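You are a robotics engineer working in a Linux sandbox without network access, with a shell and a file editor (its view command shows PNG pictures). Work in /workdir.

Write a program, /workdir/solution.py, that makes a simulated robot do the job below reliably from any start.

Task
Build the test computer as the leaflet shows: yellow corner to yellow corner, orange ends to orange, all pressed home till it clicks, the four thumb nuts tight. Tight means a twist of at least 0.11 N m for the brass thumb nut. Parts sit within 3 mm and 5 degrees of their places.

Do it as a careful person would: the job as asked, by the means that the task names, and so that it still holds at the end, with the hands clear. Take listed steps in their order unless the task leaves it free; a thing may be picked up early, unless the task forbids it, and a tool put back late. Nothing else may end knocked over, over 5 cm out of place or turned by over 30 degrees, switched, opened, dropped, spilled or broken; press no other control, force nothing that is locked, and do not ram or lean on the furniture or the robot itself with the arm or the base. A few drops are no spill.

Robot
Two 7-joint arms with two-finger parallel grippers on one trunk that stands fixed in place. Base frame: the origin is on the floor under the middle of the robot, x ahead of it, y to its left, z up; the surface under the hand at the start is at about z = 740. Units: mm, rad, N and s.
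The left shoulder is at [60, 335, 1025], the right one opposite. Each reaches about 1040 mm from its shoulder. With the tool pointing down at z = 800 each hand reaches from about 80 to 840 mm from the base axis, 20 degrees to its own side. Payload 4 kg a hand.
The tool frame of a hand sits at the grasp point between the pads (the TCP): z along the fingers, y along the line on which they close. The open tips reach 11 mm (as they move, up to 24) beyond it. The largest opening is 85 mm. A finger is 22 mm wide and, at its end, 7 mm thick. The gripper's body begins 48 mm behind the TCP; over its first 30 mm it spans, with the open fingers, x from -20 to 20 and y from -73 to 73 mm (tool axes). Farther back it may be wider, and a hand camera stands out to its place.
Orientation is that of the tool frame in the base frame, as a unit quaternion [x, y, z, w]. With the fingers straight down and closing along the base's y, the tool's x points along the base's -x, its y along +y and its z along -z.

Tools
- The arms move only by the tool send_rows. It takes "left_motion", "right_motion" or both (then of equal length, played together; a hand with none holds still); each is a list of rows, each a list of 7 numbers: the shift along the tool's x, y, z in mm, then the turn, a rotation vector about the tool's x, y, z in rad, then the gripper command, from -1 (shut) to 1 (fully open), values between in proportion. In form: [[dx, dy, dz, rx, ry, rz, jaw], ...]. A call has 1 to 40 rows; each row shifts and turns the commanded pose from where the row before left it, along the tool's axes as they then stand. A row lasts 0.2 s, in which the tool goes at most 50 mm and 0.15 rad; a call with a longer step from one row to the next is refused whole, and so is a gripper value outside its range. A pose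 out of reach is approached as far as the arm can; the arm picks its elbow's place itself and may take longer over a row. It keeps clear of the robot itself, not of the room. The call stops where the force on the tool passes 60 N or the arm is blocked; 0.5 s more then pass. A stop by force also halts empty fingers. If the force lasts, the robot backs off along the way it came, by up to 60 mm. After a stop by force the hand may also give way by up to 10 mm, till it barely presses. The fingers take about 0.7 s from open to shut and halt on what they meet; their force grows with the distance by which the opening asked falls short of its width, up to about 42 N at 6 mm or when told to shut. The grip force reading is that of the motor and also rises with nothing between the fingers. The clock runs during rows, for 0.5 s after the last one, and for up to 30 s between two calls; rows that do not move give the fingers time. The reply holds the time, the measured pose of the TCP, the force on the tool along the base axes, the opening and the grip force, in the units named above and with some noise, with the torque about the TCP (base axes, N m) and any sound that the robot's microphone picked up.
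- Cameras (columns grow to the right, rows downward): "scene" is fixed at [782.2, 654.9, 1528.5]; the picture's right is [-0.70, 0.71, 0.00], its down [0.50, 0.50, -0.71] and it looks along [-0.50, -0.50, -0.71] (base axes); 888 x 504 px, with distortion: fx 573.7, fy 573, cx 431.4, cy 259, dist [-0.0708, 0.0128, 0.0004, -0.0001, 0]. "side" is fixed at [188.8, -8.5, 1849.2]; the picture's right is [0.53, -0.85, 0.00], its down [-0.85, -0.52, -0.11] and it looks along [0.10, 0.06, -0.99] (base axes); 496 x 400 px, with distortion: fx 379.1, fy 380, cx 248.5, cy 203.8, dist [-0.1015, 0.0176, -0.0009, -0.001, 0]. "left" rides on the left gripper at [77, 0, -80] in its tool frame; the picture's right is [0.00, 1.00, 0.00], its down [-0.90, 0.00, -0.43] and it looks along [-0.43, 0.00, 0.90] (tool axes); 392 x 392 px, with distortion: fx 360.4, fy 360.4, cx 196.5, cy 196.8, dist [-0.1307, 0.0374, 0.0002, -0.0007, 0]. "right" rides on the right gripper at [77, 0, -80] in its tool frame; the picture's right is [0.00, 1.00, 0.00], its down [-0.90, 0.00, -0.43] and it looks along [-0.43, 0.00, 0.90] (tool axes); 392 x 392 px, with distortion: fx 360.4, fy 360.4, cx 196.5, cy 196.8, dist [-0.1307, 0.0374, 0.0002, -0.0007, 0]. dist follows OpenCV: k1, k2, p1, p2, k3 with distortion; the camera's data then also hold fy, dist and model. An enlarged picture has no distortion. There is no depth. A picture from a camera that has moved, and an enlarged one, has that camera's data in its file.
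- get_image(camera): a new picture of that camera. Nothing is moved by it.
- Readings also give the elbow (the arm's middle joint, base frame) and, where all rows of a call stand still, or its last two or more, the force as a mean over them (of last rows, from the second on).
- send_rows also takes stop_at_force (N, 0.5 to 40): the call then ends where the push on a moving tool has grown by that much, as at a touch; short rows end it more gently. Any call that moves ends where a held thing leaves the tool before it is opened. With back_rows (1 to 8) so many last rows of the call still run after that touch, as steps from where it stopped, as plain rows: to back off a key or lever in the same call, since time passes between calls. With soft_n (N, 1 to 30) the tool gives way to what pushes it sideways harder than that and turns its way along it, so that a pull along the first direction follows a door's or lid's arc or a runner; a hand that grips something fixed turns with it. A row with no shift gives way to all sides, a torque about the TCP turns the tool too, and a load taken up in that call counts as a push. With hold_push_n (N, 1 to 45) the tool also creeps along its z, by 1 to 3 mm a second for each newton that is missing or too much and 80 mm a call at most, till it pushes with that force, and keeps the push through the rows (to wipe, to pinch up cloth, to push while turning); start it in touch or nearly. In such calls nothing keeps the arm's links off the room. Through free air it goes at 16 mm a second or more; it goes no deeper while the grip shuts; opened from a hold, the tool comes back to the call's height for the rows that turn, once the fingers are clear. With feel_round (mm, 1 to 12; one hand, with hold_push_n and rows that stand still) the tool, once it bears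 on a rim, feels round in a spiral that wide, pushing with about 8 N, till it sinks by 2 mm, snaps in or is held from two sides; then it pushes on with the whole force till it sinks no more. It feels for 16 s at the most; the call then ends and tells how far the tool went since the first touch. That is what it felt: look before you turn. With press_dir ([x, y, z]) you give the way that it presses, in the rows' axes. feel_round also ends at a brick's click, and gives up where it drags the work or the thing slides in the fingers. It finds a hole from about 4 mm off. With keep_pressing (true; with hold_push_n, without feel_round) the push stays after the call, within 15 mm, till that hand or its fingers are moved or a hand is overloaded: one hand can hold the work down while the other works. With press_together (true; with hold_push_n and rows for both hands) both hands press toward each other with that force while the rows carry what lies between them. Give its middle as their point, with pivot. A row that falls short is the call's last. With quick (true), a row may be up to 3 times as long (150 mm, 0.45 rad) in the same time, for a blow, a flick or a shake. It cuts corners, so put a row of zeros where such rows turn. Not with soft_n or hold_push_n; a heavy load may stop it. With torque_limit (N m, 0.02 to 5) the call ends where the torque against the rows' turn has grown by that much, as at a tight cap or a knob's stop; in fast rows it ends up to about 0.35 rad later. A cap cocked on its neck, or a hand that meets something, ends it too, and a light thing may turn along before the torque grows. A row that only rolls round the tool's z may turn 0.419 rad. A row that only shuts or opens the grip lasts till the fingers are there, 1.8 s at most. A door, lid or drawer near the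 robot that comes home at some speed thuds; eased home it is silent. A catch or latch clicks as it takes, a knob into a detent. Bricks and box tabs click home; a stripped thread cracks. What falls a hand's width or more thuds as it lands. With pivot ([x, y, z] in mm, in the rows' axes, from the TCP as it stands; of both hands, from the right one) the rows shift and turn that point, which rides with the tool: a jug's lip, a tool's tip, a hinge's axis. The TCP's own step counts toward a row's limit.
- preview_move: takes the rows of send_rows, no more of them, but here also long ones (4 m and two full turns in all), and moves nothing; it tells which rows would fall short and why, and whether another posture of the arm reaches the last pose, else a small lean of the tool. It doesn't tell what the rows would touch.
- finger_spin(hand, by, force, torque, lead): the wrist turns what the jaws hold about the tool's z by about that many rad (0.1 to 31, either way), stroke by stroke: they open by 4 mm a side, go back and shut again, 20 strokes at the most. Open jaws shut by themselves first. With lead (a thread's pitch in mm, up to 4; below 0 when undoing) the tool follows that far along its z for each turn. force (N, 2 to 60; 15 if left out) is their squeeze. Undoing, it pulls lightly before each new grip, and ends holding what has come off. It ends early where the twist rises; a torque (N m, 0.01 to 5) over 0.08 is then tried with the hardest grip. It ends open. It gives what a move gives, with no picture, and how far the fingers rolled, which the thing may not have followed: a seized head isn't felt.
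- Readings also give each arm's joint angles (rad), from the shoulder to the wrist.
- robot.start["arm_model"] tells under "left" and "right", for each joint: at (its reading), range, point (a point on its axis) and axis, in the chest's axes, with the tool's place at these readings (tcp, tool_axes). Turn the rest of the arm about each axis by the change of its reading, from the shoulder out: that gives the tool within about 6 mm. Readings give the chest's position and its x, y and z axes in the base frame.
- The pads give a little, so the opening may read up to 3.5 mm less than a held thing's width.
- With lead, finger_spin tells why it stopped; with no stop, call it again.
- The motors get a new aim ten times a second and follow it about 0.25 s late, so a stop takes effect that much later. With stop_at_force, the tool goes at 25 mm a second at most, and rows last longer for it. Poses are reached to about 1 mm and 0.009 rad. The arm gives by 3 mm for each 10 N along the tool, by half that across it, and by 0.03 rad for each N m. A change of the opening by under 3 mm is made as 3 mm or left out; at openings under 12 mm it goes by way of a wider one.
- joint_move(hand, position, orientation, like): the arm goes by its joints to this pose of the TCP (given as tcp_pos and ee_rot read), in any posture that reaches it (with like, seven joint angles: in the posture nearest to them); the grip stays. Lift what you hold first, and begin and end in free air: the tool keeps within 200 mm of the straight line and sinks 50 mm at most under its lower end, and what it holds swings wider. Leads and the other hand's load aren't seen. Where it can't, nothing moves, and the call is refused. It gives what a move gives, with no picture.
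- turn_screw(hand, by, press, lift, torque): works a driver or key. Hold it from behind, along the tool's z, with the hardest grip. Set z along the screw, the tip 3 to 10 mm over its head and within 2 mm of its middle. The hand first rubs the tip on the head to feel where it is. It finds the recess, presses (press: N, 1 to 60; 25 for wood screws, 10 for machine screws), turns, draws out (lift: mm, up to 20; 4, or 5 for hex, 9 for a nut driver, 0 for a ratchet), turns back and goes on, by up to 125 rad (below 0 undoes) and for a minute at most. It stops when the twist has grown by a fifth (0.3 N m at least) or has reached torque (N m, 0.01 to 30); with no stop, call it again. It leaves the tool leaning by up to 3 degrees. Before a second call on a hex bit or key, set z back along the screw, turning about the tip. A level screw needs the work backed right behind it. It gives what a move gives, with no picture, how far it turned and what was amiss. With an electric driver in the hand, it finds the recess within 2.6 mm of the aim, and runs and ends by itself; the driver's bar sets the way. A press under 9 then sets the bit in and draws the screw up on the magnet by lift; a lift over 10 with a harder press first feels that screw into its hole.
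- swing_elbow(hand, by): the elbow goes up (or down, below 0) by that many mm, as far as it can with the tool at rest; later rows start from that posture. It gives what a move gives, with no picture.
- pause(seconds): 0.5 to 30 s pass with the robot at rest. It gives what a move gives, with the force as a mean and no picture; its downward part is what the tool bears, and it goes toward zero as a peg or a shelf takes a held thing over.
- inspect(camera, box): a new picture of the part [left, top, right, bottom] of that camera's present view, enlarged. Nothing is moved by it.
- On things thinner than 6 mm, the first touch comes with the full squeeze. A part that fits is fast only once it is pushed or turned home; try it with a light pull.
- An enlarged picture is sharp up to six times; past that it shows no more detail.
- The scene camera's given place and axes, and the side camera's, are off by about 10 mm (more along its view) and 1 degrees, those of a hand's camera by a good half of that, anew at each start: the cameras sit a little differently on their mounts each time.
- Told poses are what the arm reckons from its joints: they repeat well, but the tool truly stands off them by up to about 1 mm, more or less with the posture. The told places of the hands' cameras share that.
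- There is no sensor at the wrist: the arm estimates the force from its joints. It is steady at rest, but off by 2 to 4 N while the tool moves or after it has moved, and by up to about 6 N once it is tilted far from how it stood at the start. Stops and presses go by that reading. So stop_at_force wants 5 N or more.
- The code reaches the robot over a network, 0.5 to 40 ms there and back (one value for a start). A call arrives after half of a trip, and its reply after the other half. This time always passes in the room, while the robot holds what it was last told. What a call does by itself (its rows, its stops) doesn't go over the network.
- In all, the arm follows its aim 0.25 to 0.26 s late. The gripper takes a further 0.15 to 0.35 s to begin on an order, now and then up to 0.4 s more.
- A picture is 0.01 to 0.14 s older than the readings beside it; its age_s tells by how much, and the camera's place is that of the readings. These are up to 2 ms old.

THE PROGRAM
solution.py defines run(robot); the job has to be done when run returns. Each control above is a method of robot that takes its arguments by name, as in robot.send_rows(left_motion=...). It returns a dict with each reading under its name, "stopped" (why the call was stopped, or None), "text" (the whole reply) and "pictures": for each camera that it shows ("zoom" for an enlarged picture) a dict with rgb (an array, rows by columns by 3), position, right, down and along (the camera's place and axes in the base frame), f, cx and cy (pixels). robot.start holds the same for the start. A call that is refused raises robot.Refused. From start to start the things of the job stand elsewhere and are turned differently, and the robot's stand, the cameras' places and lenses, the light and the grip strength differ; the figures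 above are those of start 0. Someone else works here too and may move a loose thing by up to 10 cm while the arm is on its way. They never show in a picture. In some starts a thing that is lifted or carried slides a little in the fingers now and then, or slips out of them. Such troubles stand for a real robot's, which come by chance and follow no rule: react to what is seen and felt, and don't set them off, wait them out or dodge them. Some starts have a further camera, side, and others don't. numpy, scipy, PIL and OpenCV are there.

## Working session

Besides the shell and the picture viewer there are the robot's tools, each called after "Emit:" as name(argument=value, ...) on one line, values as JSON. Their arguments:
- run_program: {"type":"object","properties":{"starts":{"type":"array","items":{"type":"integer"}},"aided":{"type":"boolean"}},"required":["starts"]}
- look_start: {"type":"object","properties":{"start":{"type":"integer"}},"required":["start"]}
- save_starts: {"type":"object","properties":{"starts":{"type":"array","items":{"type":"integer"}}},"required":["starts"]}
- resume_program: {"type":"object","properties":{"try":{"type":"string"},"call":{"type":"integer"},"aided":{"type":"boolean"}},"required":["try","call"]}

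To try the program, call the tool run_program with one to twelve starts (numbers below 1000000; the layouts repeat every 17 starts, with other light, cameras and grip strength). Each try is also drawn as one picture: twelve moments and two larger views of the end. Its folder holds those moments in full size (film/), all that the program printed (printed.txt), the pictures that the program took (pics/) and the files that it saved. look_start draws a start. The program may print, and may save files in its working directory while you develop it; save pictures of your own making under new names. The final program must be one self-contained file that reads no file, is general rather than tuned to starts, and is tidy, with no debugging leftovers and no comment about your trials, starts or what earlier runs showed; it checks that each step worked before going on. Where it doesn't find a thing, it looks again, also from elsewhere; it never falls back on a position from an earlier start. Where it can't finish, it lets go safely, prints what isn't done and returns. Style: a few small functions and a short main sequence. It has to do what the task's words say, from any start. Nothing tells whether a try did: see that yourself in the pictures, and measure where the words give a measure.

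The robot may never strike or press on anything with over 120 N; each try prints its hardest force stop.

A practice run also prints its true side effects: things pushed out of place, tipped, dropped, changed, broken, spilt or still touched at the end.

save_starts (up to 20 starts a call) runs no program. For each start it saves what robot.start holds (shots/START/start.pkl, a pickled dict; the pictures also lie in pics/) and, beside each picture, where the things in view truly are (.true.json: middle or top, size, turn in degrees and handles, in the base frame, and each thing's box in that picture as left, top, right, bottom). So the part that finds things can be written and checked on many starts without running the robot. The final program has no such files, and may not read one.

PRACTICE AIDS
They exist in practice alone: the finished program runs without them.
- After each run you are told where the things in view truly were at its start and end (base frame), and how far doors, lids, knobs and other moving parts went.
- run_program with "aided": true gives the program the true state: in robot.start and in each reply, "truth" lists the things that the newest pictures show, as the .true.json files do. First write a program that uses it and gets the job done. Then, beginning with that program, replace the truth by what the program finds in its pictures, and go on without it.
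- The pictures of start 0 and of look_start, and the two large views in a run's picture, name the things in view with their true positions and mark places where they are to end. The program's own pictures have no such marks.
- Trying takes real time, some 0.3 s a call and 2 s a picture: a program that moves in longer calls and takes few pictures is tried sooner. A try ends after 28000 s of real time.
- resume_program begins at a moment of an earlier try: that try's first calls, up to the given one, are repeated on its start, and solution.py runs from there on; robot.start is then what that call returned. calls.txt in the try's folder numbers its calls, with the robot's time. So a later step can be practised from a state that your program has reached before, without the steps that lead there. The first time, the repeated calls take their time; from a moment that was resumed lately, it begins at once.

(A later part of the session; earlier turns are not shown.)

Emit:
run_program(starts=[3080,3082,3083,3084,3086,3087,3088,3089])

```text
start 3080: the program ran to its end; ended at 2390 s after 1402 calls; force stops 0; side effects: none; picture: runs/039_start3080/film.png
truly, at the start (base frame, mm): green mainboard middle [458.0, 385.0, 782.0], turned -90.0 degrees; processor middle [340.0, -90.0, 767.0], turned -90.0 degrees; brass thumb nut middle [328.0, 348.0, 758.0], turned 90.0 degrees; brass thumb nut middle [240.0, 451.0, 758.0], turned -89.0 degrees; brass thumb nut middle [306.0, 400.0, 758.0], turned -73.0 degrees; brass thumb nut middle [217.0, 65.0, 748.0], turned 93.0 degrees; socket frame middle [336.0, -172.0, 764.0], turned -90.0 degrees; chipset heat sink middle [338.0, -308.0, 755.0], turned -76.0 degrees; wireless module middle [229.0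, -233.0, 751.0], turned 1.0 degrees; security module middle [270.0, -145.0, 769.0], turned -90.0 degrees; beeper module middle [262.0, -179.0, 757.0], turned -97.0 degrees; boot stick middle [270.0, -255.0, 778.0], turned -90.0 degrees; white memory module middle [443.0, -236.0, 769.0], turned -90.0 degrees; white memory module middle [443.0, -284.0, 769.0], turned -90.0 degrees; tower cooler middle [453.0, -95.0, 808.0], turned -90.0 degrees; cooler fan middle [453.0, -178.0, 792.0], turned -90.0 degrees
truly, at the end (base frame, mm): green mainboard middle [398.0, 117.0, 794.0], turned -90.0 degrees; processor middle [340.0, -90.0, 767.0], turned -90.0 degrees; brass thumb nut middle [328.0, 348.0, 758.0], turned 90.0 degrees; brass thumb nut middle [240.0, 451.0, 758.0], turned -89.0 degrees; brass thumb nut middle [306.0, 400.0, 758.0], turned -73.0 degrees; brass thumb nut middle [217.0, 65.0, 748.0], turned 93.0 degrees; socket frame middle [336.0, -172.0, 764.0], turned -90.0 degrees; chipset heat sink middle [338.0, -309.0, 755.0], turned -75.0 degrees; wireless module middle [228.0, -233.0, 751.0], turned 0.0 degrees; security module middle [270.0, -145.0, 769.0], turned -90.0 degrees; beeper module middle [262.0, -179.0, 757.0], turned -97.0 degrees; boot stick middle [270.0, -255.0, 778.0], turned -90.0 degrees; white memory module middle [394.0, 180.0, 797.0], turned -90.0 degrees; white memory module middle [487.0, -209.0, 760.0], turned -90.0 degrees; tower cooler middle [453.0, -95.0, 808.0], turned -90.0 degrees; cooler fan middle [453.0, -177.0, 792.0], turned -90.0 degrees
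Attempt 1: dev drop.
Attempt 2: dev drop.
Attempt 1: dev drop.
Attempt 2: no free way for the right arm.
Attempt 3: no free way for the right arm.
Attempt 4: the fingers missed the memory module.
Attempt 5: the memory module does not come to lie well.
Attempt 6: the memory module does not come to lie well.
Attempt 7: the memory module does not come to lie well.
Attempt 8: the memory module does not come to lie well.
Attempt 9: the memory module does not come to lie well.
Attempt 10: the memory module does not come to lie well.
Attempt 11: the memory module does not come to lie well.
Attempt 12: the memory module does not come to lie well.
WALL LIMIT

start 3082: the program ran to its end; ended at 984 s after 656 calls; force stops 0; side effects: none; picture: runs/039_start3082/film.png
truly, at the start (base frame, mm): green mainboard middle [458.0, 235.0, 782.0], turned -90.0 degrees; processor middle [340.0, -240.0, 767.0], turned -90.0 degrees; brass thumb nut middle [320.0, 327.0, 758.0], turned -63.0 degrees; brass thumb nut middle [223.0, 222.0, 748.0], turned 86.0 degrees; brass thumb nut middle [278.0, 226.0, 758.0], turned -90.0 degrees; brass thumb nut middle [326.0, 143.0, 758.0], turned 150.0 degrees; socket frame middle [336.0, -322.0, 764.0], turned -90.0 degrees; chipset heat sink middle [264.0, -472.0, 751.0], turned -150.0 degrees; wireless module middle [244.0, -333.0, 755.0], turned 9.0 degrees; security module middle [270.0, -295.0, 769.0], turned -90.0 degrees; beeper module middle [228.0, -118.0, 746.0], turned -98.0 degrees; boot stick middle [270.0, -405.0, 778.0], turned -90.0 degrees; white memory module middle [443.0, -386.0, 769.0], turned -90.0 degrees; white memory module middle [443.0, -434.0, 769.0], turned -90.0 degrees; tower cooler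 middle [453.0, -245.0, 808.0], turned -90.0 degrees; cooler fan middle [453.0, -328.0, 792.0], turned -90.0 degrees
truly, at the end (base frame, mm): green mainboard middle [399.0, -33.0, 794.0], turned -90.0 degrees; processor middle [340.0, -240.0, 767.0], turned -90.0 degrees; brass thumb nut middle [320.0, 327.0, 758.0], turned -63.0 degrees; brass thumb nut middle [223.0, 222.0, 748.0], turned 86.0 degrees; brass thumb nut middle [278.0, 226.0, 758.0], turned -90.0 degrees; brass thumb nut middle [326.0, 143.0, 758.0], turned 150.0 degrees; socket frame middle [336.0, -322.0, 764.0], turned -90.0 degrees; chipset heat sink middle [264.0, -473.0, 751.0], turned -153.0 degrees; wireless module middle [244.0, -333.0, 755.0], turned 9.0 degrees; security module middle [270.0, -295.0, 769.0], turned -90.0 degrees; beeper module middle [228.0, -118.0, 746.0], turned -98.0 degrees; boot stick middle [270.0, -405.0, 778.0], turned -90.0 degrees; white memory module middle [394.0, 30.0, 798.0], turned -90.0 degrees; white memory module middle [393.0, 49.0, 797.0], turned -90.0 degrees; tower cooler middle [453.0, -245.0, 808.0], turned -90.0 degrees; cooler fan middle [453.0, -328.0, 792.0], turned -90.0 degrees
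Attempt 1: dev drop.
Attempt 2: dev drop.
Attempt 1: dev drop.
Attempt 2: dev drop.
The computer is built.

start 3083: the program ran to its end; ended at 996 s after 655 calls; force stops 0; side effects: none; picture: runs/039_start3083/film.png
truly, at the start (base frame, mm): green mainboard middle [458.0, 235.0, 782.0], turned -90.0 degrees; processor middle [340.0, -240.0, 767.0], turned -90.0 degrees; brass thumb nut middle [323.0, 299.0, 758.0], turned 79.0 degrees; brass thumb nut middle [239.0, 219.0, 758.0], turned 13.0 degrees; brass thumb nut middle [255.0, 284.0, 758.0], turned 90.0 degrees; brass thumb nut middle [213.0, 51.0, 748.0], turned 91.0 degrees; socket frame middle [336.0, -322.0, 764.0], turned -90.0 degrees; chipset heat sink middle [256.0, -126.0, 760.0], turned -52.0 degrees; wireless module middle [228.0, -393.0, 751.0], turned -7.0 degrees; security module middle [270.0, -295.0, 769.0], turned -90.0 degrees; beeper module middle [256.0, -445.0, 757.0], turned 13.0 degrees; boot stick middle [270.0, -405.0, 778.0], turned -90.0 degrees; white memory module middle [443.0, -386.0, 769.0], turned -90.0 degrees; white memory module middle [443.0, -434.0, 769.0], turned -90.0 degrees; tower cooler middle [453.0, -245.0, 808.0], turned -90.0 degrees; cooler fan middle [453.0, -328.0, 792.0], turned -90.0 degrees
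truly, at the end (base frame, mm): green mainboard middle [398.0, -33.0, 794.0], turned -90.0 degrees; processor middle [340.0, -240.0, 767.0], turned -90.0 degrees; brass thumb nut middle [323.0, 299.0, 758.0], turned 79.0 degrees; brass thumb nut middle [239.0, 219.0, 758.0], turned 13.0 degrees; brass thumb nut middle [255.0, 284.0, 758.0], turned 90.0 degrees; brass thumb nut middle [213.0, 51.0, 748.0], turned 91.0 degrees; socket frame middle [336.0, -322.0, 764.0], turned -90.0 degrees; chipset heat sink middle [256.0, -126.0, 760.0], turned -52.0 degrees; wireless module middle [227.0, -393.0, 751.0], turned -6.0 degrees; security module middle [270.0, -295.0, 769.0], turned -90.0 degrees; beeper module middle [256.0, -445.0, 757.0], turned 13.0 degrees; boot stick middle [270.0, -405.0, 778.0], turned -90.0 degrees; white memory module middle [393.0, 30.0, 798.0], turned -90.0 degrees; white memory module middle [393.0, 50.0, 797.0], turned -90.0 degrees; tower cooler middle [453.0, -245.0, 808.0], turned -90.0 degrees; cooler fan middle [453.0, -328.0, 792.0], turned -90.0 degrees
Attempt 1: dev drop.
Attempt 2: dev drop.
Attempt 1: dev drop.
Attempt 2: dev drop.
The computer is built.

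start 3084: the program ran to its end; ended at 2190 s after 1255 calls; force stops 0; side effects: none; picture: runs/039_start3084/film.png
truly, at the start (base frame, mm): green mainboard middle [458.0, 285.0, 782.0], turned -90.0 degrees; processor middle [340.0, -190.0, 767.0], turned -90.0 degrees; brass thumb nut middle [307.0, 391.0, 758.0], turned -117.0 degrees; brass thumb nut middle [256.0, 279.0, 758.0], turned -122.0 degrees; brass thumb nut middle [270.0, 414.0, 758.0], turned 170.0 degrees; brass thumb nut middle [298.0, 200.0, 758.0], turned -90.0 degrees; socket frame middle [336.0, -272.0, 764.0], turned -90.0 degrees; chipset heat sink middle [304.0, -356.0, 760.0], turned -108.0 degrees; wireless module middle [226.0, -142.0, 751.0], turned 117.0 degrees; security module middle [270.0, -245.0, 769.0], turned -90.0 degrees; beeper module middle [224.0, -302.0, 752.0], turned 177.0 degrees; boot stick middle [270.0, -355.0, 778.0], turned -90.0 degrees; white memory module middle [443.0, -336.0, 769.0], turned -90.0 degrees; white memory module middle [443.0, -384.0, 769.0], turned -90.0 degrees; tower cooler middle [453.0, -195.0, 808.0], turned -90.0 degrees; cooler fan middle [453.0, -278.0, 792.0], turned -90.0 degrees
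truly, at the end (base frame, mm): green mainboard middle [397.0, 17.0, 794.0], turned -90.0 degrees; processor middle [340.0, -190.0, 767.0], turned -90.0 degrees; brass thumb nut middle [307.0, 391.0, 758.0], turned -117.0 degrees; brass thumb nut middle [256.0, 279.0, 758.0], turned -122.0 degrees; brass thumb nut middle [270.0, 414.0, 758.0], turned 170.0 degrees; brass thumb nut middle [298.0, 200.0, 758.0], turned -90.0 degrees; socket frame middle [336.0, -272.0, 764.0], turned -90.0 degrees; chipset heat sink middle [304.0, -356.0, 760.0], turned -108.0 degrees; wireless module middle [225.0, -142.0, 751.0], turned 116.0 degrees; security module middle [270.0, -245.0, 769.0], turned -90.0 degrees; beeper module middle [224.0, -302.0, 752.0], turned 177.0 degrees; boot stick middle [270.0, -355.0, 778.0], turned -90.0 degrees; white memory module middle [393.0, 80.0, 797.0], turned -90.0 degrees; white memory module middle [478.0, -357.0, 761.0], turned -90.0 degrees; tower cooler middle [455.0, -234.0, 816.0], turned -90.0 degrees; cooler fan middle [453.0, -293.0, 794.0], turned -90.0 degrees
Attempt 1: dev drop.
Attempt 2: the fingers missed the memory module.
Attempt 3: the fingers missed the memory module.
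Attempt 4: the fingers missed the memory module.
Attempt 5: the memory module does not come to lie well.
Attempt 6: the memory module does not come to lie well.
Attempt 7: the memory module does not come to lie well.
Attempt 8: dev drop.
Attempt 1: dev drop.
Attempt 2: the memory module does not come to lie well.
Attempt 3: the memory module does not come to lie well.
WALL LIMIT

start 3086: the program ran to its end; ended at 900 s after 612 calls; force stops 0; side effects: none; picture: runs/039_start3086/film.png
truly, at the start (base frame, mm): green mainboard middle [608.0, 35.0, 782.0], turned -90.0 degrees; processor middle [490.0, -440.0, 767.0], turned -90.0 degrees; brass thumb nut middle [462.0, 164.0, 758.0], turned 65.0 degrees; brass thumb nut middle [377.0, 46.0, 747.0], turned 59.0 degrees; brass thumb nut middle [405.0, 128.0, 758.0], turned -50.0 degrees; brass thumb nut middle [404.0, -47.0, 758.0], turned -55.0 degrees; socket frame middle [486.0, -522.0, 764.0], turned -90.0 degrees; chipset heat sink middle [384.0, -659.0, 754.0], turned -135.0 degrees; wireless module middle [385.0, -492.0, 754.0], turned -59.0 degrees; security module middle [420.0, -495.0, 769.0], turned -90.0 degrees; beeper module middle [445.0, -608.0, 757.0], turned -38.0 degrees; boot stick middle [420.0, -605.0, 778.0], turned -90.0 degrees; white memory module middle [593.0, -586.0, 769.0], turned -90.0 degrees; white memory module middle [593.0, -634.0, 769.0], turned -90.0 degrees; tower cooler middle [603.0, -445.0, 808.0], turned -90.0 degrees; cooler fan middle [603.0, -528.0, 792.0], turned -90.0 degrees
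truly, at the end (base frame, mm): green mainboard middle [548.0, -233.0, 794.0], turned -90.0 degrees; processor middle [490.0, -440.0, 767.0], turned -90.0 degrees; brass thumb nut middle [462.0, 164.0, 758.0], turned 65.0 degrees; brass thumb nut middle [377.0, 46.0, 747.0], turned 59.0 degrees; brass thumb nut middle [405.0, 128.0, 758.0], turned -50.0 degrees; brass thumb nut middle [404.0, -47.0, 758.0], turned -55.0 degrees; socket frame middle [486.0, -522.0, 764.0], turned -90.0 degrees; chipset heat sink middle [383.0, -658.0, 754.0], turned -135.0 degrees; wireless module middle [385.0, -492.0, 754.0], turned -59.0 degrees; security module middle [420.0, -495.0, 769.0], turned -90.0 degrees; beeper module middle [445.0, -608.0, 757.0], turned -38.0 degrees; boot stick middle [420.0, -605.0, 778.0], turned -90.0 degrees; white memory module middle [613.0, -497.0, 760.0], turned -90.0 degrees; white memory module middle [593.0, -634.0, 769.0], turned -90.0 degrees; tower cooler middle [603.0, -445.0, 808.0], turned -90.0 degrees; cooler fan middle [603.0, -528.0, 792.0], turned -90.0 degrees
Attempt 1: dev drop.
Attempt 2: no way was found to get hold of the memory module.
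Attempt 3: no way was found to get hold of the memory module.
Attempt 4: no way was found to get hold of the memory module.
Attempt 5: no way was found to get hold of the memory module.
Attempt 6: no way was found to get hold of the memory module.
Attempt 7: no way was found to get hold of the memory module.
Attempt 8: no way was found to get hold of the memory module.
Attempt 9: no way was found to get hold of the memory module.
Attempt 10: no way was found to get hold of the memory module.
Attempt 11: no way was found to get hold of the memory module.
Attempt 12: no way was found to get hold of the memory module.
Attempt 13: no way was found to get hold of the memory module.
Attempt 14: no way was found to get hold of the memory module.
Attempt 15: no way was found to get hold of the memory module.
Stopped: the memory module could not be mounted. Not mounted: thumb nut, thumb nut, thumb nut, processor, socket frame, chipset heat sink, wireless module, security module, beeper module, boot stick, memory module, memory module, tower cooler, cooler fan, video card, thumb nut.

start 3087: the program ran to its end; ended at 1184 s after 766 calls; force stops 0; side effects: none; picture: runs/039_start3087/film.png
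truly, at the start (base frame, mm): green mainboard middle [458.0, 285.0, 782.0], turned -90.0 degrees; processor middle [340.0, -190.0, 767.0], turned -90.0 degrees; brass thumb nut middle [247.0, 390.0, 758.0], turned -48.0 degrees; brass thumb nut middle [336.0, 301.0, 758.0], turned 37.0 degrees; brass thumb nut middle [337.0, 384.0, 758.0], turned -83.0 degrees; brass thumb nut middle [247.0, 4.0, 758.0], turned -68.0 degrees; socket frame middle [336.0, -272.0, 764.0], turned -90.0 degrees; chipset heat sink middle [304.0, -397.0, 760.0], turned 176.0 degrees; wireless module middle [354.0, -415.0, 751.0], turned -91.0 degrees; security module middle [270.0, -245.0, 769.0], turned -90.0 degrees; beeper module middle [269.0, -131.0, 757.0], turned 39.0 degrees; boot stick middle [270.0, -355.0, 778.0], turned -90.0 degrees; white memory module middle [443.0, -336.0, 769.0], turned -90.0 degrees; white memory module middle [443.0, -384.0, 769.0], turned -90.0 degrees; tower cooler middle [453.0, -195.0, 808.0], turned -90.0 degrees; cooler fan middle [453.0, -278.0, 792.0], turned -90.0 degrees
truly, at the end (base frame, mm): green mainboard middle [398.0, 17.0, 794.0], turned -90.0 degrees; processor middle [340.0, -190.0, 767.0], turned -90.0 degrees; brass thumb nut middle [247.0, 390.0, 758.0], turned -48.0 degrees; brass thumb nut middle [336.0, 301.0, 758.0], turned 37.0 degrees; brass thumb nut middle [337.0, 384.0, 758.0], turned -83.0 degrees; brass thumb nut middle [247.0, 4.0, 758.0], turned -68.0 degrees; socket frame middle [336.0, -272.0, 764.0], turned -90.0 degrees; chipset heat sink middle [304.0, -397.0, 760.0], turned 176.0 degrees; wireless module middle [354.0, -415.0, 751.0], turned -90.0 degrees; security module middle [270.0, -245.0, 769.0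], turned -90.0 degrees; beeper module middle [269.0, -131.0, 757.0], turned 39.0 degrees; boot stick middle [270.0, -355.0, 778.0], turned -90.0 degrees; white memory module middle [465.0, -230.0, 763.0], turned 0.0 degrees; white memory module middle [443.0, -384.0, 769.0], turned -90.0 degrees; tower cooler middle [446.0, -182.0, 808.0], turned -79.0 degrees; cooler fan middle [454.0, -278.0, 792.0], turned -89.0 degrees
Attempt 1: dev drop.
Attempt 2: the fingers missed the memory module.
Attempt 3: the fingers missed the memory module.
Attempt 4: the fingers missed the memory module.
Attempt 5: the fingers missed the memory module.
Attempt 6: the fingers missed the memory module.
Attempt 7: the fingers missed the memory module.
Attempt 8: the fingers missed the memory module.
Attempt 9: the fingers missed the memory module.
Attempt 10: the fingers missed the memory module.
Attempt 11: the fingers missed the memory module.
Attempt 12: the fingers missed the memory module.
Attempt 13: the fingers missed the memory module.
Attempt 14: the fingers missed the memory module.
Attempt 15: the fingers missed the memory module.
Stopped: the memory module could not be mounted. Not mounted: thumb nut, thumb nut, thumb nut, processor, socket frame, chipset heat sink, wireless module, security module, beeper module, boot stick, memory module, memory module, tower cooler, cooler fan, video card, thumb nut.

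start 3088: the program ran to its end; ended at 2029 s after 1173 calls; force stops 0; side effects: none; picture: runs/039_start3088/film.png
truly, at the start (base frame, mm): green mainboard middle [458.0, 385.0, 782.0], turned -90.0 degrees; processor middle [340.0, -90.0, 767.0], turned -90.0 degrees; brass thumb nut middle [323.0, 398.0, 758.0], turned 36.0 degrees; brass thumb nut middle [254.0, 445.0, 758.0], turned -72.0 degrees; brass thumb nut middle [291.0, 497.0, 758.0], turned -174.0 degrees; brass thumb nut middle [258.0, 325.0, 758.0], turned 102.0 degrees; socket frame middle [336.0, -172.0, 764.0], turned -90.0 degrees; chipset heat sink middle [267.0, -290.0, 760.0], turned -2.0 degrees; wireless module middle [229.0, -161.0, 752.0], turned 41.0 degrees; security module middle [270.0, -145.0, 769.0], turned -90.0 degrees; beeper module middle [295.0, -227.0, 757.0], turned -65.0 degrees; boot stick middle [270.0, -255.0, 778.0], turned -90.0 degrees; white memory module middle [443.0, -236.0, 769.0], turned -90.0 degrees; white memory module middle [443.0, -284.0, 769.0], turned -90.0 degrees; tower cooler middle [453.0, -95.0, 808.0], turned -90.0 degrees; cooler fan middle [453.0, -178.0, 792.0], turned -90.0 degrees
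truly, at the end (base frame, mm): green mainboard middle [397.0, 117.0, 794.0], turned -90.0 degrees; processor middle [340.0, -90.0, 767.0], turned -90.0 degrees; brass thumb nut middle [323.0, 398.0, 758.0], turned 36.0 degrees; brass thumb nut middle [254.0, 445.0, 758.0], turned -72.0 degrees; brass thumb nut middle [291.0, 497.0, 758.0], turned -174.0 degrees; brass thumb nut middle [258.0, 325.0, 758.0], turned 102.0 degrees; socket frame middle [336.0, -172.0, 764.0], turned -90.0 degrees; chipset heat sink middle [267.0, -290.0, 760.0], turned -2.0 degrees; wireless module middle [229.0, -161.0, 752.0], turned 40.0 degrees; security module middle [270.0, -145.0, 769.0], turned -90.0 degrees; beeper module middle [295.0, -227.0, 757.0], turned -65.0 degrees; boot stick middle [270.0, -255.0, 778.0], turned -90.0 degrees; white memory module middle [393.0, 180.0, 797.0], turned -90.0 degrees; white memory module middle [393.0, 199.0, 797.0], turned -90.0 degrees; tower cooler middle [453.0, -134.0, 805.0], turned -90.0 degrees; cooler fan middle [453.0, -202.0, 780.0], turned -90.0 degrees
Attempt 1: dev drop.
Attempt 2: dev drop.
Attempt 3: the fingers missed the memory module.
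Attempt 1: dev drop.
Attempt 2: the fingers missed the memory module.
Attempt 3: the fingers missed the memory module.
Attempt 4: the memory module has left the fingers.
Attempt 5: dev drop.
The computer is built.

start 3089: the program ran to its end; ended at 953 s after 684 calls; force stops 0; side effects: none; picture: runs/039_start3089/film.png
truly, at the start (base frame, mm): green mainboard middle [608.0, -65.0, 782.0], turned -90.0 degrees; processor middle [490.0, -540.0, 767.0], turned -90.0 degrees; brass thumb nut middle [480.0, 59.0, 758.0], turned 20.0 degrees; brass thumb nut middle [410.0, -83.0, 758.0], turned 140.0 degrees; brass thumb nut middle [392.0, -40.0, 758.0], turned -27.0 degrees; brass thumb nut middle [700.0, -257.0, 758.0], turned 21.0 degrees; socket frame middle [486.0, -622.0, 764.0], turned -90.0 degrees; chipset heat sink middle [461.0, -764.0, 754.0], turned -112.0 degrees; wireless module middle [384.0, -497.0, 754.0], turned -59.0 degrees; security module middle [420.0, -595.0, 769.0], turned -90.0 degrees; beeper module middle [398.0, -769.0, 752.0], turned -74.0 degrees; boot stick middle [420.0, -705.0, 778.0], turned -90.0 degrees; white memory module middle [593.0, -686.0, 769.0], turned -90.0 degrees; white memory module middle [593.0, -734.0, 769.0], turned -90.0 degrees; tower cooler middle [603.0, -545.0, 808.0], turned -90.0 degrees; cooler fan middle [603.0, -628.0, 792.0], turned -90.0 degrees
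truly, at the end (base frame, mm): green mainboard middle [548.0, -333.0, 794.0], turned -90.0 degrees; processor middle [490.0, -540.0, 767.0], turned -90.0 degrees; brass thumb nut middle [480.0, 59.0, 758.0], turned 20.0 degrees; brass thumb nut middle [410.0, -83.0, 758.0], turned 140.0 degrees; brass thumb nut middle [392.0, -40.0, 758.0], turned -27.0 degrees; brass thumb nut middle [700.0, -257.0, 758.0], turned 21.0 degrees; socket frame middle [486.0, -622.0, 764.0], turned -90.0 degrees; chipset heat sink middle [461.0, -764.0, 754.0], turned -112.0 degrees; wireless module middle [384.0, -497.0, 754.0], turned -59.0 degrees; security module middle [420.0, -595.0, 769.0], turned -90.0 degrees; beeper module middle [398.0, -769.0, 752.0], turned -74.0 degrees; boot stick middle [420.0, -705.0, 778.0], turned -90.0 degrees; white memory module middle [640.0, -545.0, 866.0], turned 60.0 degrees; white memory module middle [593.0, -734.0, 769.0], turned -90.0 degrees; tower cooler middle [603.0, -545.0, 808.0], turned -90.0 degrees; cooler fan middle [603.0, -628.0, 792.0], turned -90.0 degrees
Attempt 1: dev drop.
Stopped: the memory module was not found. Not mounted: thumb nut, thumb nut, thumb nut, processor, socket frame, chipset heat sink, wireless module, security module, beeper module, boot stick, memory module, memory module, tower cooler, cooler fan, video card, thumb nut.
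```

```bash
cd /workdir; for r in runs/0[23][0-9]_*; do grep -H -A12 "memory module has left" $r/log.txt 2>/dev/null | grep -E "STOPPED|has left|recognise" | head -2 | sed -E 's/runs.//; s/.log.txt.//' | cut -c1-190; c=$(grep "memory module has left" $r/log.txt 2>/dev/null| head -1 | sed -E 's/^\[([0-9]+).*/\1/'); [ -n "$c" ] && awk -v c=$c '{n=substr($1,2)+0} n>=c-2 && n<=c-1' $r/raw.txt | sed -E 's/ F \[.* q \[[^]]*\]//; s/(left|right) joints allow[^]]*\]//' | cut -c1-110; done; for r in 3080 3084 3086 3087 3088 3089; do echo == $r; grep -E "DEV DROP|plan mem|TROUBLE" runs/039_start$r/log.txt | grep -v dev_drop | sed -E 's/ +/ /g; s/memory module//' | cut -c1-130 | head -22; done
```

```text
025_start27[1116 1717 c186]   TROUBLE send the memory module has left the fingers
025_start27[1130 1738 c199]   recognise memory module orange 162 [-78.  82.] 3 views 0.43 [-5.8 82.3 47.7] tilt 179 mid [392.2  99.9 808.1]
[1114 1714.4] send_rows r 2  [391.9, 100.2, 842.8]  stops so far: 1, the hardest at 60 N
[1115 1715.3] send_rows r 2  [391.9, 100.2, 842.6]  stops so far: 1, the hardest at 60 N
026_start35[803 1353 c367]   TROUBLE send the memory module has left the fingers
026_start35[818 1370 c373]   recognise memory module orange 197 [  18. -176.] 3 views 0.6 L 1 [  81.6 -162.4    6.7] tilt 180 mid [ 479.4 -144.9  767.6]
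[801 1348.6] send_rows r 4 {'stop_at_force': 25} [442.9, -385.7, 815.7] 
[802 1349.7] send_rows r 3  [442.9, -387.0, 852.2] 
032_start1018[1136 2030 c220]   TROUBLE send the memory module has left the fingers
032_start1018[1152 2055 c231]   recognise memory module None 467 [ 16. 127.] 3 views 0.54 L 1 [-5.7 54.1 13.2] tilt 28 mid [393.1  29.5 806.5]
[1134 2023.6] swing_elbow r 0 {'hand': 'right', 'by': 300} [443.2, -436.0, 852.4] right hand out of reach, app
[1135 2027.7] send_rows r 19  [394.0, 51.3, 871.0]  head pan, tilt: [-0.183, 1.08] heard: thud stopped in row 
037_start1043[1448 2520 c349]   TROUBLE send the memory module has left the fingers
037_start1043[1469 2545 c355]   recognise memory module orange 156 [ -26. -398.] 3 views 0.85 L 1 [  45.  -399.5  -27.3] tilt 4 mid [ 442.5 -431.5  768.2]
[1446 2517.1] send_rows r 3 {'stop_at_force': 25} [442.6, -435.9, 820.1] 
[1447 2518.3] send_rows r 3  [442.9, -435.4, 852.7]  stopped in row 3 (right hand): the held thing left the to
037_start1046[1035 1810 c161]   TROUBLE send the memory module has left the fingers
037_start1046[1054 1837 c169]   recognise memory module None 4943 [-13.  75.] 3 views 0.81 L 1 [-13.2  92.1   9.2] tilt 89 mid [ 535.  -158.3  787.6]
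[1033 1804.4] send_rows r 3  [592.3, -585.6, 851.1] 
[1034 1808.2] send_rows r 17  [538.7, -168.3, 860.2]  heard: thud stopped in row 17 (right hand): the held thi
038_start3060[568 858 c143]   TROUBLE send the memory module has left the fingers
038_start3060[589 887 c150]   recognise memory module None 5630 [-35.  20.] 3 views 0.73 L 1 [-23.6   7.7  10.9] tilt 90 mid [364.  139.2 788.8]
[566 853.7] send_rows l 3  [364.7, 178.3, 855.7] 
[567 855.9] send_rows l 14  [333.1, 109.8, 873.2]  stopped in row 8 (left hand): the held thing left the tool;
038_start3061[598 882 c127]   TROUBLE send the memory module has left the fingers
038_start3061[622 916 c133]   recognise memory module orange 153 [ -26. -398.] 3 views 0.83 L 1 [  44.2 -401.9  -27.2] tilt 10 mid [ 442.9 -381.8  768.5]
[596 879.2] send_rows r 3 {'stop_at_force': 25} [443.5, -384.0, 820.7] 
[597 880.3] send_rows r 3  [444.0, -384.1, 853.4]  stopped in row 3 (right hand): the held thing left the tool
038_start3062[498 712 c104]   TROUBLE send the memory module has left the fingers
038_start3062[521 742 c112]   recognise memory module orange 245 [ -24. -405.] 3 views 0.86 L 1 [  44.8 -399.1  -27.4] tilt 10 mid [ 443.2 -384.9  768.3]
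[496 707.8] send_rows r 1  [443.5, -385.7, 806.5] 
[497 709.5] send_rows r 6  [443.3, -385.5, 813.3]  stopped in row 6 (right hand): the held thing left the tool
039_start3088[735 1222 c212]   TROUBLE send the memory module has left the fingers
039_start3088[737 1229 c212]     STOPPED send_rows stopped in row 9 (right hand): the arm was blocked (upper arm on something outside); the commanded pose is now the measured one
[733 1216.6] send_rows r 3  [578.7, -49.5, 822.2] 
[734 1220.4] send_rows r 17  [475.8, -33.7, 909.3]  stopped in row 17 (right hand): the held thing left the to
== 3080
[276 341 c46] plan  [ 45.6 -355. -27.2] tilt 1 ready slant 1 left cost 6.5 w 6 open 15/20 slant at goal 0
[292 366 c47] DEV DROP  [ 42.7 -348.2 99.3] tilt 0 1 of 22
[319 402 c54] plan  [ 44.1 -352.1 -23.3] tilt 6 ready slant 6 right cost 5.7 w 6 open 20/20 slant at goal 0
[331 426 c54] DEV DROP  [ 46.1 -24.5 107. ] tilt 1 11 of 20
[353 458 c68] plan  [ 4.1 -21.2 13.1] tilt 91 ready slant 2 left cost 4.5 w 35 open 49/47 slant at goal 60 right cost 5.8 w 6 open
[417 568 c71] plan  [ 45.6 -401.6 -27.2] tilt 2 ready slant 2 right cost 6.7 w 6 open 20/15 slant at goal 0
[431 590 c71] DEV DROP  [ 88. -312. 105.8] tilt 3 4 of 23
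[456 622 c80] plan  [ 81.2 -325.3 -25. ] tilt 21 DETOUR slant 22 right cost 30.1 w 6 open 20/20 slant at goal 22
[470 653 c81] TROUBLE travel no free way for the right arm
[492 690 c89] plan  [ 81.6 -325.5 -25.3] tilt 22 DETOUR slant 24 right cost 31.6 w 6 open 20/20 slant at goal 24
[505 719 c91] TROUBLE travel no free way for the right arm
[544 780 c102] plan  [ 81.1 -342.7 -23.7] tilt 74 ready slant 16 right cost 15.4 w 35 open 40/47 slant at goal 41 left cost 10.3 w
[557 804 c102] TROUBLE grasp the fingers missed the 
[573 825 c110] plan  [ 80.7 -342. -25.8] tilt 69 DETOUR slant 0 DRAG right [ 35.7 -342. -25.8] tilt 69
[594 861 c118] plan  [ 36.9 -342.1 -26.5] tilt 61 DETOUR slant 35 DRAG right [ 81.9 -342.1 -26.5] tilt 61
[644 946 c139] plan  [ 66.4 -341.3 -27.3] tilt 58 DETOUR slant 20 DRAG right [ 91.4 -341.3 -27.3] tilt 58
[664 983 c148] plan  [ 89.4 -341.3 -27.3] tilt 58 DETOUR slant 35 DRAG right [ 44.4 -341.3 -27.3] tilt 58
[685 1024 c160] TROUBLE fetch the  does not come to lie well
[702 1059 c169] plan  [ 89. -341.9 -26. ] tilt 69 DETOUR slant 35 DRAG right [ 44. -341.9 -26. ] tilt 69
[724 1098 c180] plan  [ 46.3 -341.3 -26.9] tilt 61 DETOUR slant 35 DRAG right [ 91.3 -341.3 -26.9] tilt 61
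[746 1145 c189] plan  [ 72.9 -341.4 -26.1] tilt 63 DETOUR slant 20 DRAG right [ 97.9 -341.4 -26.1] tilt 63
[766 1184 c199] plan  [ 90.2 -341.6 -27.1] tilt 59 DETOUR slant 35 DRAG right [ 45.2 -341.7 -27.1] tilt 59
== 3084
[287 368 c55] plan  [ 46.2 -354.1 -27.2] tilt 1 ready slant 1 right cost 6.9 w 6 open 15/20 slant at goal 0
[301 390 c55] DEV DROP  [ 59.2 -320.8 120. ] tilt 0 2 of 23
[322 413 c65] plan  [ 46.2 -354.4 -27.7] tilt 11 DETOUR slant 11 right cost 31.4 w 6 open 20/20 slant at goal 11
[351 464 c78] plan  [ -60.3 -183.9 -25.3] tilt 90 DETOUR slant 0 left cost 23.4 w 35 open 49/49 slant at goal 0
[372 512 c79] TROUBLE grasp the fingers missed the 
[390 538 c94] plan  [ -60.1 -184.8 -25.6] tilt 88 DETOUR slant 2 left cost 25.6 w 35 open 49/49 slant at goal 0
[402 573 c95] TROUBLE grasp the fingers missed the 
[419 595 c109] plan  [ -59.8 -185.4 -25.2] tilt 88 DETOUR slant 2 left cost 26.5 w 35 open 49/49 slant at goal 0
[433 632 c110] TROUBLE grasp the fingers missed the 
[449 653 c120] plan  [ -59.8 -185. -26.8] tilt 86 DETOUR slant 0 DRAG left [ 15.2 -184.9 -26.8] tilt 86
[471 702 c131] plan  [ 14.1 -184.8 -26.2] tilt 88 DETOUR slant 20 DRAG right [ 89.1 -184.7 -26.2] tilt 88
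[492 748 c146] plan  [ 55.5 -184.5 -23.7] tilt 95 DETOUR slant 0 DRAG left [ 43.5 -184.5 -23.7] tilt 95
[516 802 c158] plan  [ 55.7 -184.2 -23.2] tilt 94 DETOUR slant 0 DRAG left [ 43.7 -184.3 -23.2] tilt 94
[539 851 c163] TROUBLE fetch the  does not come to lie well
[554 871 c176] plan  [ 45.2 -184.6 -21.4] tilt 98 DETOUR slant 20 DRAG right [ 90.2 -184.5 -21.4] tilt 98
[574 914 c188] plan  [ 78.8 -187.7 -24.8] tilt 90 DETOUR slant 20 DRAG right [ 53.8 -187.7 -24.8] tilt 90
[597 964 c203] plan  [ 66.1 -188.7 -25.1] tilt 89 DETOUR slant 20 DRAG right [ 91.1 -188.7 -25.1] tilt 89
[617 1009 c217] plan  [ 82.2 -190.4 -25. ] tilt 90 DETOUR slant 0 DRAG left [ 58.1 -196.9 -25. ] tilt 90
[640 1062 c223] TROUBLE fetch the  does not come to lie well
[655 1084 c236] plan  [ 80.2 -193.9 -25.8] tilt 88 DETOUR slant 20 DRAG right [ 56. -187.5 -25.8] tilt 88
[677 1130 c250] plan  [ 60.6 -190.6 -25.7] tilt 88 DETOUR slant 20 DRAG right [ 85.6 -190.5 -25.7] tilt 88
[695 1171 c262] plan  [ 76.3 -191.6 -24.9] tilt 90 DETOUR slant 0 DRAG left [ 64.7 -194.7 -24.9] tilt 90
== 3086
[263 335 c54] plan  [ 45.3 -352.6 -27.2] tilt 2 ready slant 2 right cost 4.6 w 6 open 20/20 slant at goal 0
[278 359 c54] DEV DROP  [ 64.4 -250.5 119.2] tilt 2 6 of 21
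[409 568 c103] TROUBLE plan no way was found to get hold of the 
[424 597 c110] TROUBLE plan no way was found to get hold of the 
[439 621 c119] TROUBLE plan no way was found to get hold of the 
[454 646 c126] TROUBLE plan no way was found to get hold of the 
[469 670 c133] TROUBLE plan no way was found to get hold of the 
[485 694 c141] TROUBLE plan no way was found to get hold of the 
[501 719 c149] TROUBLE plan no way was found to get hold of the 
[517 746 c156] TROUBLE plan no way was found to get hold of the 
[532 770 c163] TROUBLE plan no way was found to get hold of the 
[547 794 c170] TROUBLE plan no way was found to get hold of the 
[562 817 c177] TROUBLE plan no way was found to get hold of the 
[577 841 c184] TROUBLE plan no way was found to get hold of the 
[592 864 c191] TROUBLE plan no way was found to get hold of the 
[607 887 c198] TROUBLE plan no way was found to get hold of the 
[610 897 c198] TROUBLE build_in the  could not be mounted
== 3087
[271 352 c54] plan  [ 47.1 -352.6 -27.2] tilt 0 ready slant 0 right cost 5.9 w 6 open 15/20 slant at goal 0
[285 374 c55] DEV DROP  [ 77.9 -249.2 121.5] tilt 0 4 of 23
[345 472 c84] plan  [ 79.7 -273.3 -21.8] tilt 62 DETOUR slant 29 right cost 26.1 w 35 open 44/44 slant at goal 29
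[359 504 c84] TROUBLE grasp the fingers missed the 
[376 530 c93] plan  [ 80.4 -271.2 -20.3] tilt 67 DETOUR slant 23 right cost 26.9 w 35 open 49/49 slant at goal 23
[387 554 c94] TROUBLE grasp the fingers missed the 
[403 576 c103] plan  [ 80. -268.6 -21.6] tilt 62 DETOUR slant 28 right cost 28.1 w 35 open 49/49 slant at goal 28
[415 603 c104] TROUBLE grasp the fingers missed the 
[434 632 c112] plan  [ 80. -268.6 -21.8] tilt 62 DETOUR slant 28 right cost 29.4 w 35 open 44/49 slant at goal 28
[447 658 c112] TROUBLE grasp the fingers missed the 
[472 693 c121] plan  [ 79.7 -267.9 -21.4] tilt 63 DETOUR slant 28 right cost 30.5 w 35 open 44/49 slant at goal 28
[485 719 c121] TROUBLE grasp the fingers missed the 
[504 749 c129] plan  [ 79.9 -267.9 -20.3] tilt 67 DETOUR slant 23 right cost 30.5 w 35 open 49/49 slant at goal 23
[516 774 c129] TROUBLE grasp the fingers missed the 
[538 801 c137] plan  [ 75.2 -268.8 -17.9] tilt 84 DETOUR slant 6 right cost 34.5 w 35 open 49/49 slant at goal 0
[551 826 c137] TROUBLE grasp the fingers missed the 
[567 847 c145] plan  [ 77. -264. -16.7] tilt 87 DETOUR slant 14 right cost 35.8 w 35 open 40/49 slant at goal 14
[579 872 c145] TROUBLE grasp the fingers missed the 
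[596 895 c152] plan  [ 76.3 -263.9 -16.7] tilt 87 DETOUR slant 14 right cost 36.8 w 35 open 40/49 slant at goal 14
[608 920 c152] TROUBLE grasp the fingers missed the 
[627 945 c160] plan  [ 76.2 -263.6 -16.9] tilt 85 DETOUR slant 15 right cost 38.6 w 35 open 40/49 slant at goal 15
[640 971 c160] TROUBLE grasp the fingers missed the 
== 3088
[276 350 c52] plan  [ 46.4 -354.1 -27.3] tilt 0 ready slant 0 left cost 6.8 w 6 open 15/20 slant at goal 1
[292 377 c52] DEV DROP  [ 89.8 -203. 115.4] tilt 0 5 of 22
[316 414 c62] plan  [ 86.6 -121.3 -11.5] tilt 91 ready slant 1 left cost 10.2 w 35 open 49/47 slant at goal 50 right cost 6.4 w 6 
[363 509 c64] DEV DROP  [-4.3 64.9 25.3] tilt 1 9 of 12
[420 604 c101] plan  [-9.4 46.7 10.8] tilt 91 ready slant 1 left cost 5.8 w 35 open 49/47 slant at goal 60 right cost 5.9 w 6 open
[433 638 c101] TROUBLE grasp the fingers missed the 
[452 663 c118] plan  [-8.4 43.7 10.8] tilt 91 ready slant 21 left cost 14.3 w 35 open 49/47 slant at goal 27 right cost 6.1 w 6 op
[512 773 c121] plan  [ 47.1 -401.8 -27.2] tilt 1 ready slant 1 right cost 6.7 w 6 open 20/15 slant at goal 1
[527 798 c121] DEV DROP  [ 102.9 -168.6 108.8] tilt 0 8 of 25
[552 837 c134] plan  [ 103.6 -180.2 -29.1] tilt 61 DETOUR slant 20 DRAG right [ 148.6 -180.2 -29.1] tilt 61
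[577 894 c147] plan  [ 103.5 -183.2 -25.8] tilt 90 DETOUR slant 0 left cost 22.7 w 35 open 49/49 slant at goal 0
[589 924 c147] TROUBLE grasp the fingers missed the 
[607 948 c159] plan  [ 103.6 -183.8 -25.9] tilt 90 DETOUR slant 0 right cost 24.2 w 35 open 49/49 slant at goal 0
[618 981 c159] TROUBLE grasp the fingers missed the 
[637 1011 c174] plan  [ 105.4 -185. -26.5] tilt 89 DETOUR slant 20 DRAG right [ 33. -204.4 -26.5] tilt 89
[695 1129 c202] plan  [ 103.8 -185.9 -26.6] tilt 88 DETOUR slant 0 DRAG left [ 128.8 -185.8 -26.6] tilt 88
[719 1184 c212] plan  [ 120.7 -186.6 -26.1] tilt 89 ready slant 1 right cost 66.8 w 35 open 44/47 slant at goal 41 left cost 7.6 w
[735 1222 c212] TROUBLE send the  has left the fingers
[738 1231 c212] TROUBLE cross the right arm was stopped: stopped in row 9 (right hand): the arm was blocked (upper arm on somethin
[766 1279 c230] plan  [ -23.2 -158.1 -26.3] tilt 90 DETOUR slant 0 DRAG right [ -11.6 -114.7 -26.3] tilt 90
[837 1410 c257] plan  [ -20.7 -184.3 -27.4] tilt 82 DETOUR slant 20 DRAG right [ -95.7 -184.3 -27.4] tilt 82
[955 1629 c328] plan  [ -88.9 -183.8 -27.3] tilt 82 DETOUR slant 0 DRAG left [-133.9 -183.8 -27.3] tilt 82
== 3089
[283 374 c46] plan  [ 45.1 -353.3 -27.2] tilt 0 ready slant 0 right cost 5.0 w 6 open 15/20 slant at goal 0
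[297 394 c46] DEV DROP  [ 74.5 -209.8 123. ] tilt 0 8 of 22
[683 949 c106] TROUBLE find the  was not found
```

```bash
cd /workdir; cp -r w/src w/src_v12; wc -l w/src/*; cat w/build.sh; cat w/src/z_main.py
```

```text
  177 w/src/a_geometry.py
  190 w/src/b_models.py
  239 w/src/c_vision.py
  218 w/src/d_arm.py
  166 w/src/e_bench.py
  257 w/src/f_find.py
  158 w/src/g_plan.py
  291 w/src/h_skills.py
   83 w/src/z_main.py
 1779 total
#!/bin/bash
# build.sh [flags as python] -> solution.py = src + dev (+ flags);  build.sh final -> src only
cd /workdir
if [ "$1" = final ]; then cat w/src/*.py > solution.py; else { cat w/src/*.py w/dev.py; for a in "$@"; do if [ -f "$a" ]; then cat "$a"; else echo "$a"; fi; done; } > solution.py; fi
python3 -m py_compile solution.py


# ---------------------------------------------------------------- the job

def find(bench, part):
    for _ in range(3):
        with contextlib.suppress(Trouble):
            watch(bench)
            locate(bench, [part])
        if part.pose is not None:
            return
    raise Trouble(f"the {part.name} was not found")


def fetch(bench, part):
    """Get the part into a hand, with a grip that suits its place; gives that hand."""
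    for _ in range(4):
        moves, ready = Planner(bench, part).plan()
        if moves[0].grip is None:
            nudge(bench, part, moves[0])
        else:
            take(bench, part, moves[0])
            if len(moves) > 1:
                hand_over(bench, *moves)
            if ready:
                return moves[-1].hand
            set_down(bench, moves[0].hand, moves[0].goal, moves[0].release)
        find(bench, part)
    raise Trouble(f"the {part.name} does not come to lie well")


def mount(bench, part, anew):
    """Bring the part to its place, if it is not there or is to be taken anew, and make it fast."""
    clicks = bench.link.clicks
    if anew or not bench.in_place(part, part.pose):
        hand = fetch(bench, part)
        clicks = bench.link.clicks
        place(bench, hand)
    if part.solid is NUT:
        tighten(bench, part)
    elif not part.presses or bench.link.clicks == clicks:
        check_seat(bench, part)
        if part.presses:
            press(bench, part)
    part.seated = True


def build_in(bench, part):
    """Mount a part; after a mishap lay it down, look again and start over."""
    bench.before = overlook(bench)
    for attempt in range(1, 16):
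        find(bench, part)
        try:
            mount(bench, part, anew=attempt % 2)
        except Trouble as trouble:
            print(f"Attempt {attempt}: {trouble}.")
        if part.seated:
            return
        for hand in bench.hands:
            if hand.part:
                put_away(bench, hand)
        part.lose()
        part.troubled = True
        overlook(bench)
    raise Trouble(f"the {part.name} could not be mounted")


def run(robot):
    bench = Bench(robot)
    try:
        for hand in bench.hands:
            calibrate(hand)
        find_kit(bench)
        find_leaflet(bench)
        take_stock(bench)
        for part in bench.parts:
            build_in(bench, part)
        print("The computer is built.")
    except Trouble as trouble:
        print(f"Stopped: {trouble}. Not mounted: {', '.join(part.name for part in bench.parts if not part.seated)}.")
    for hand in bench.hands:
        with contextlib.suppress(Trouble):
            park(bench, hand)
```

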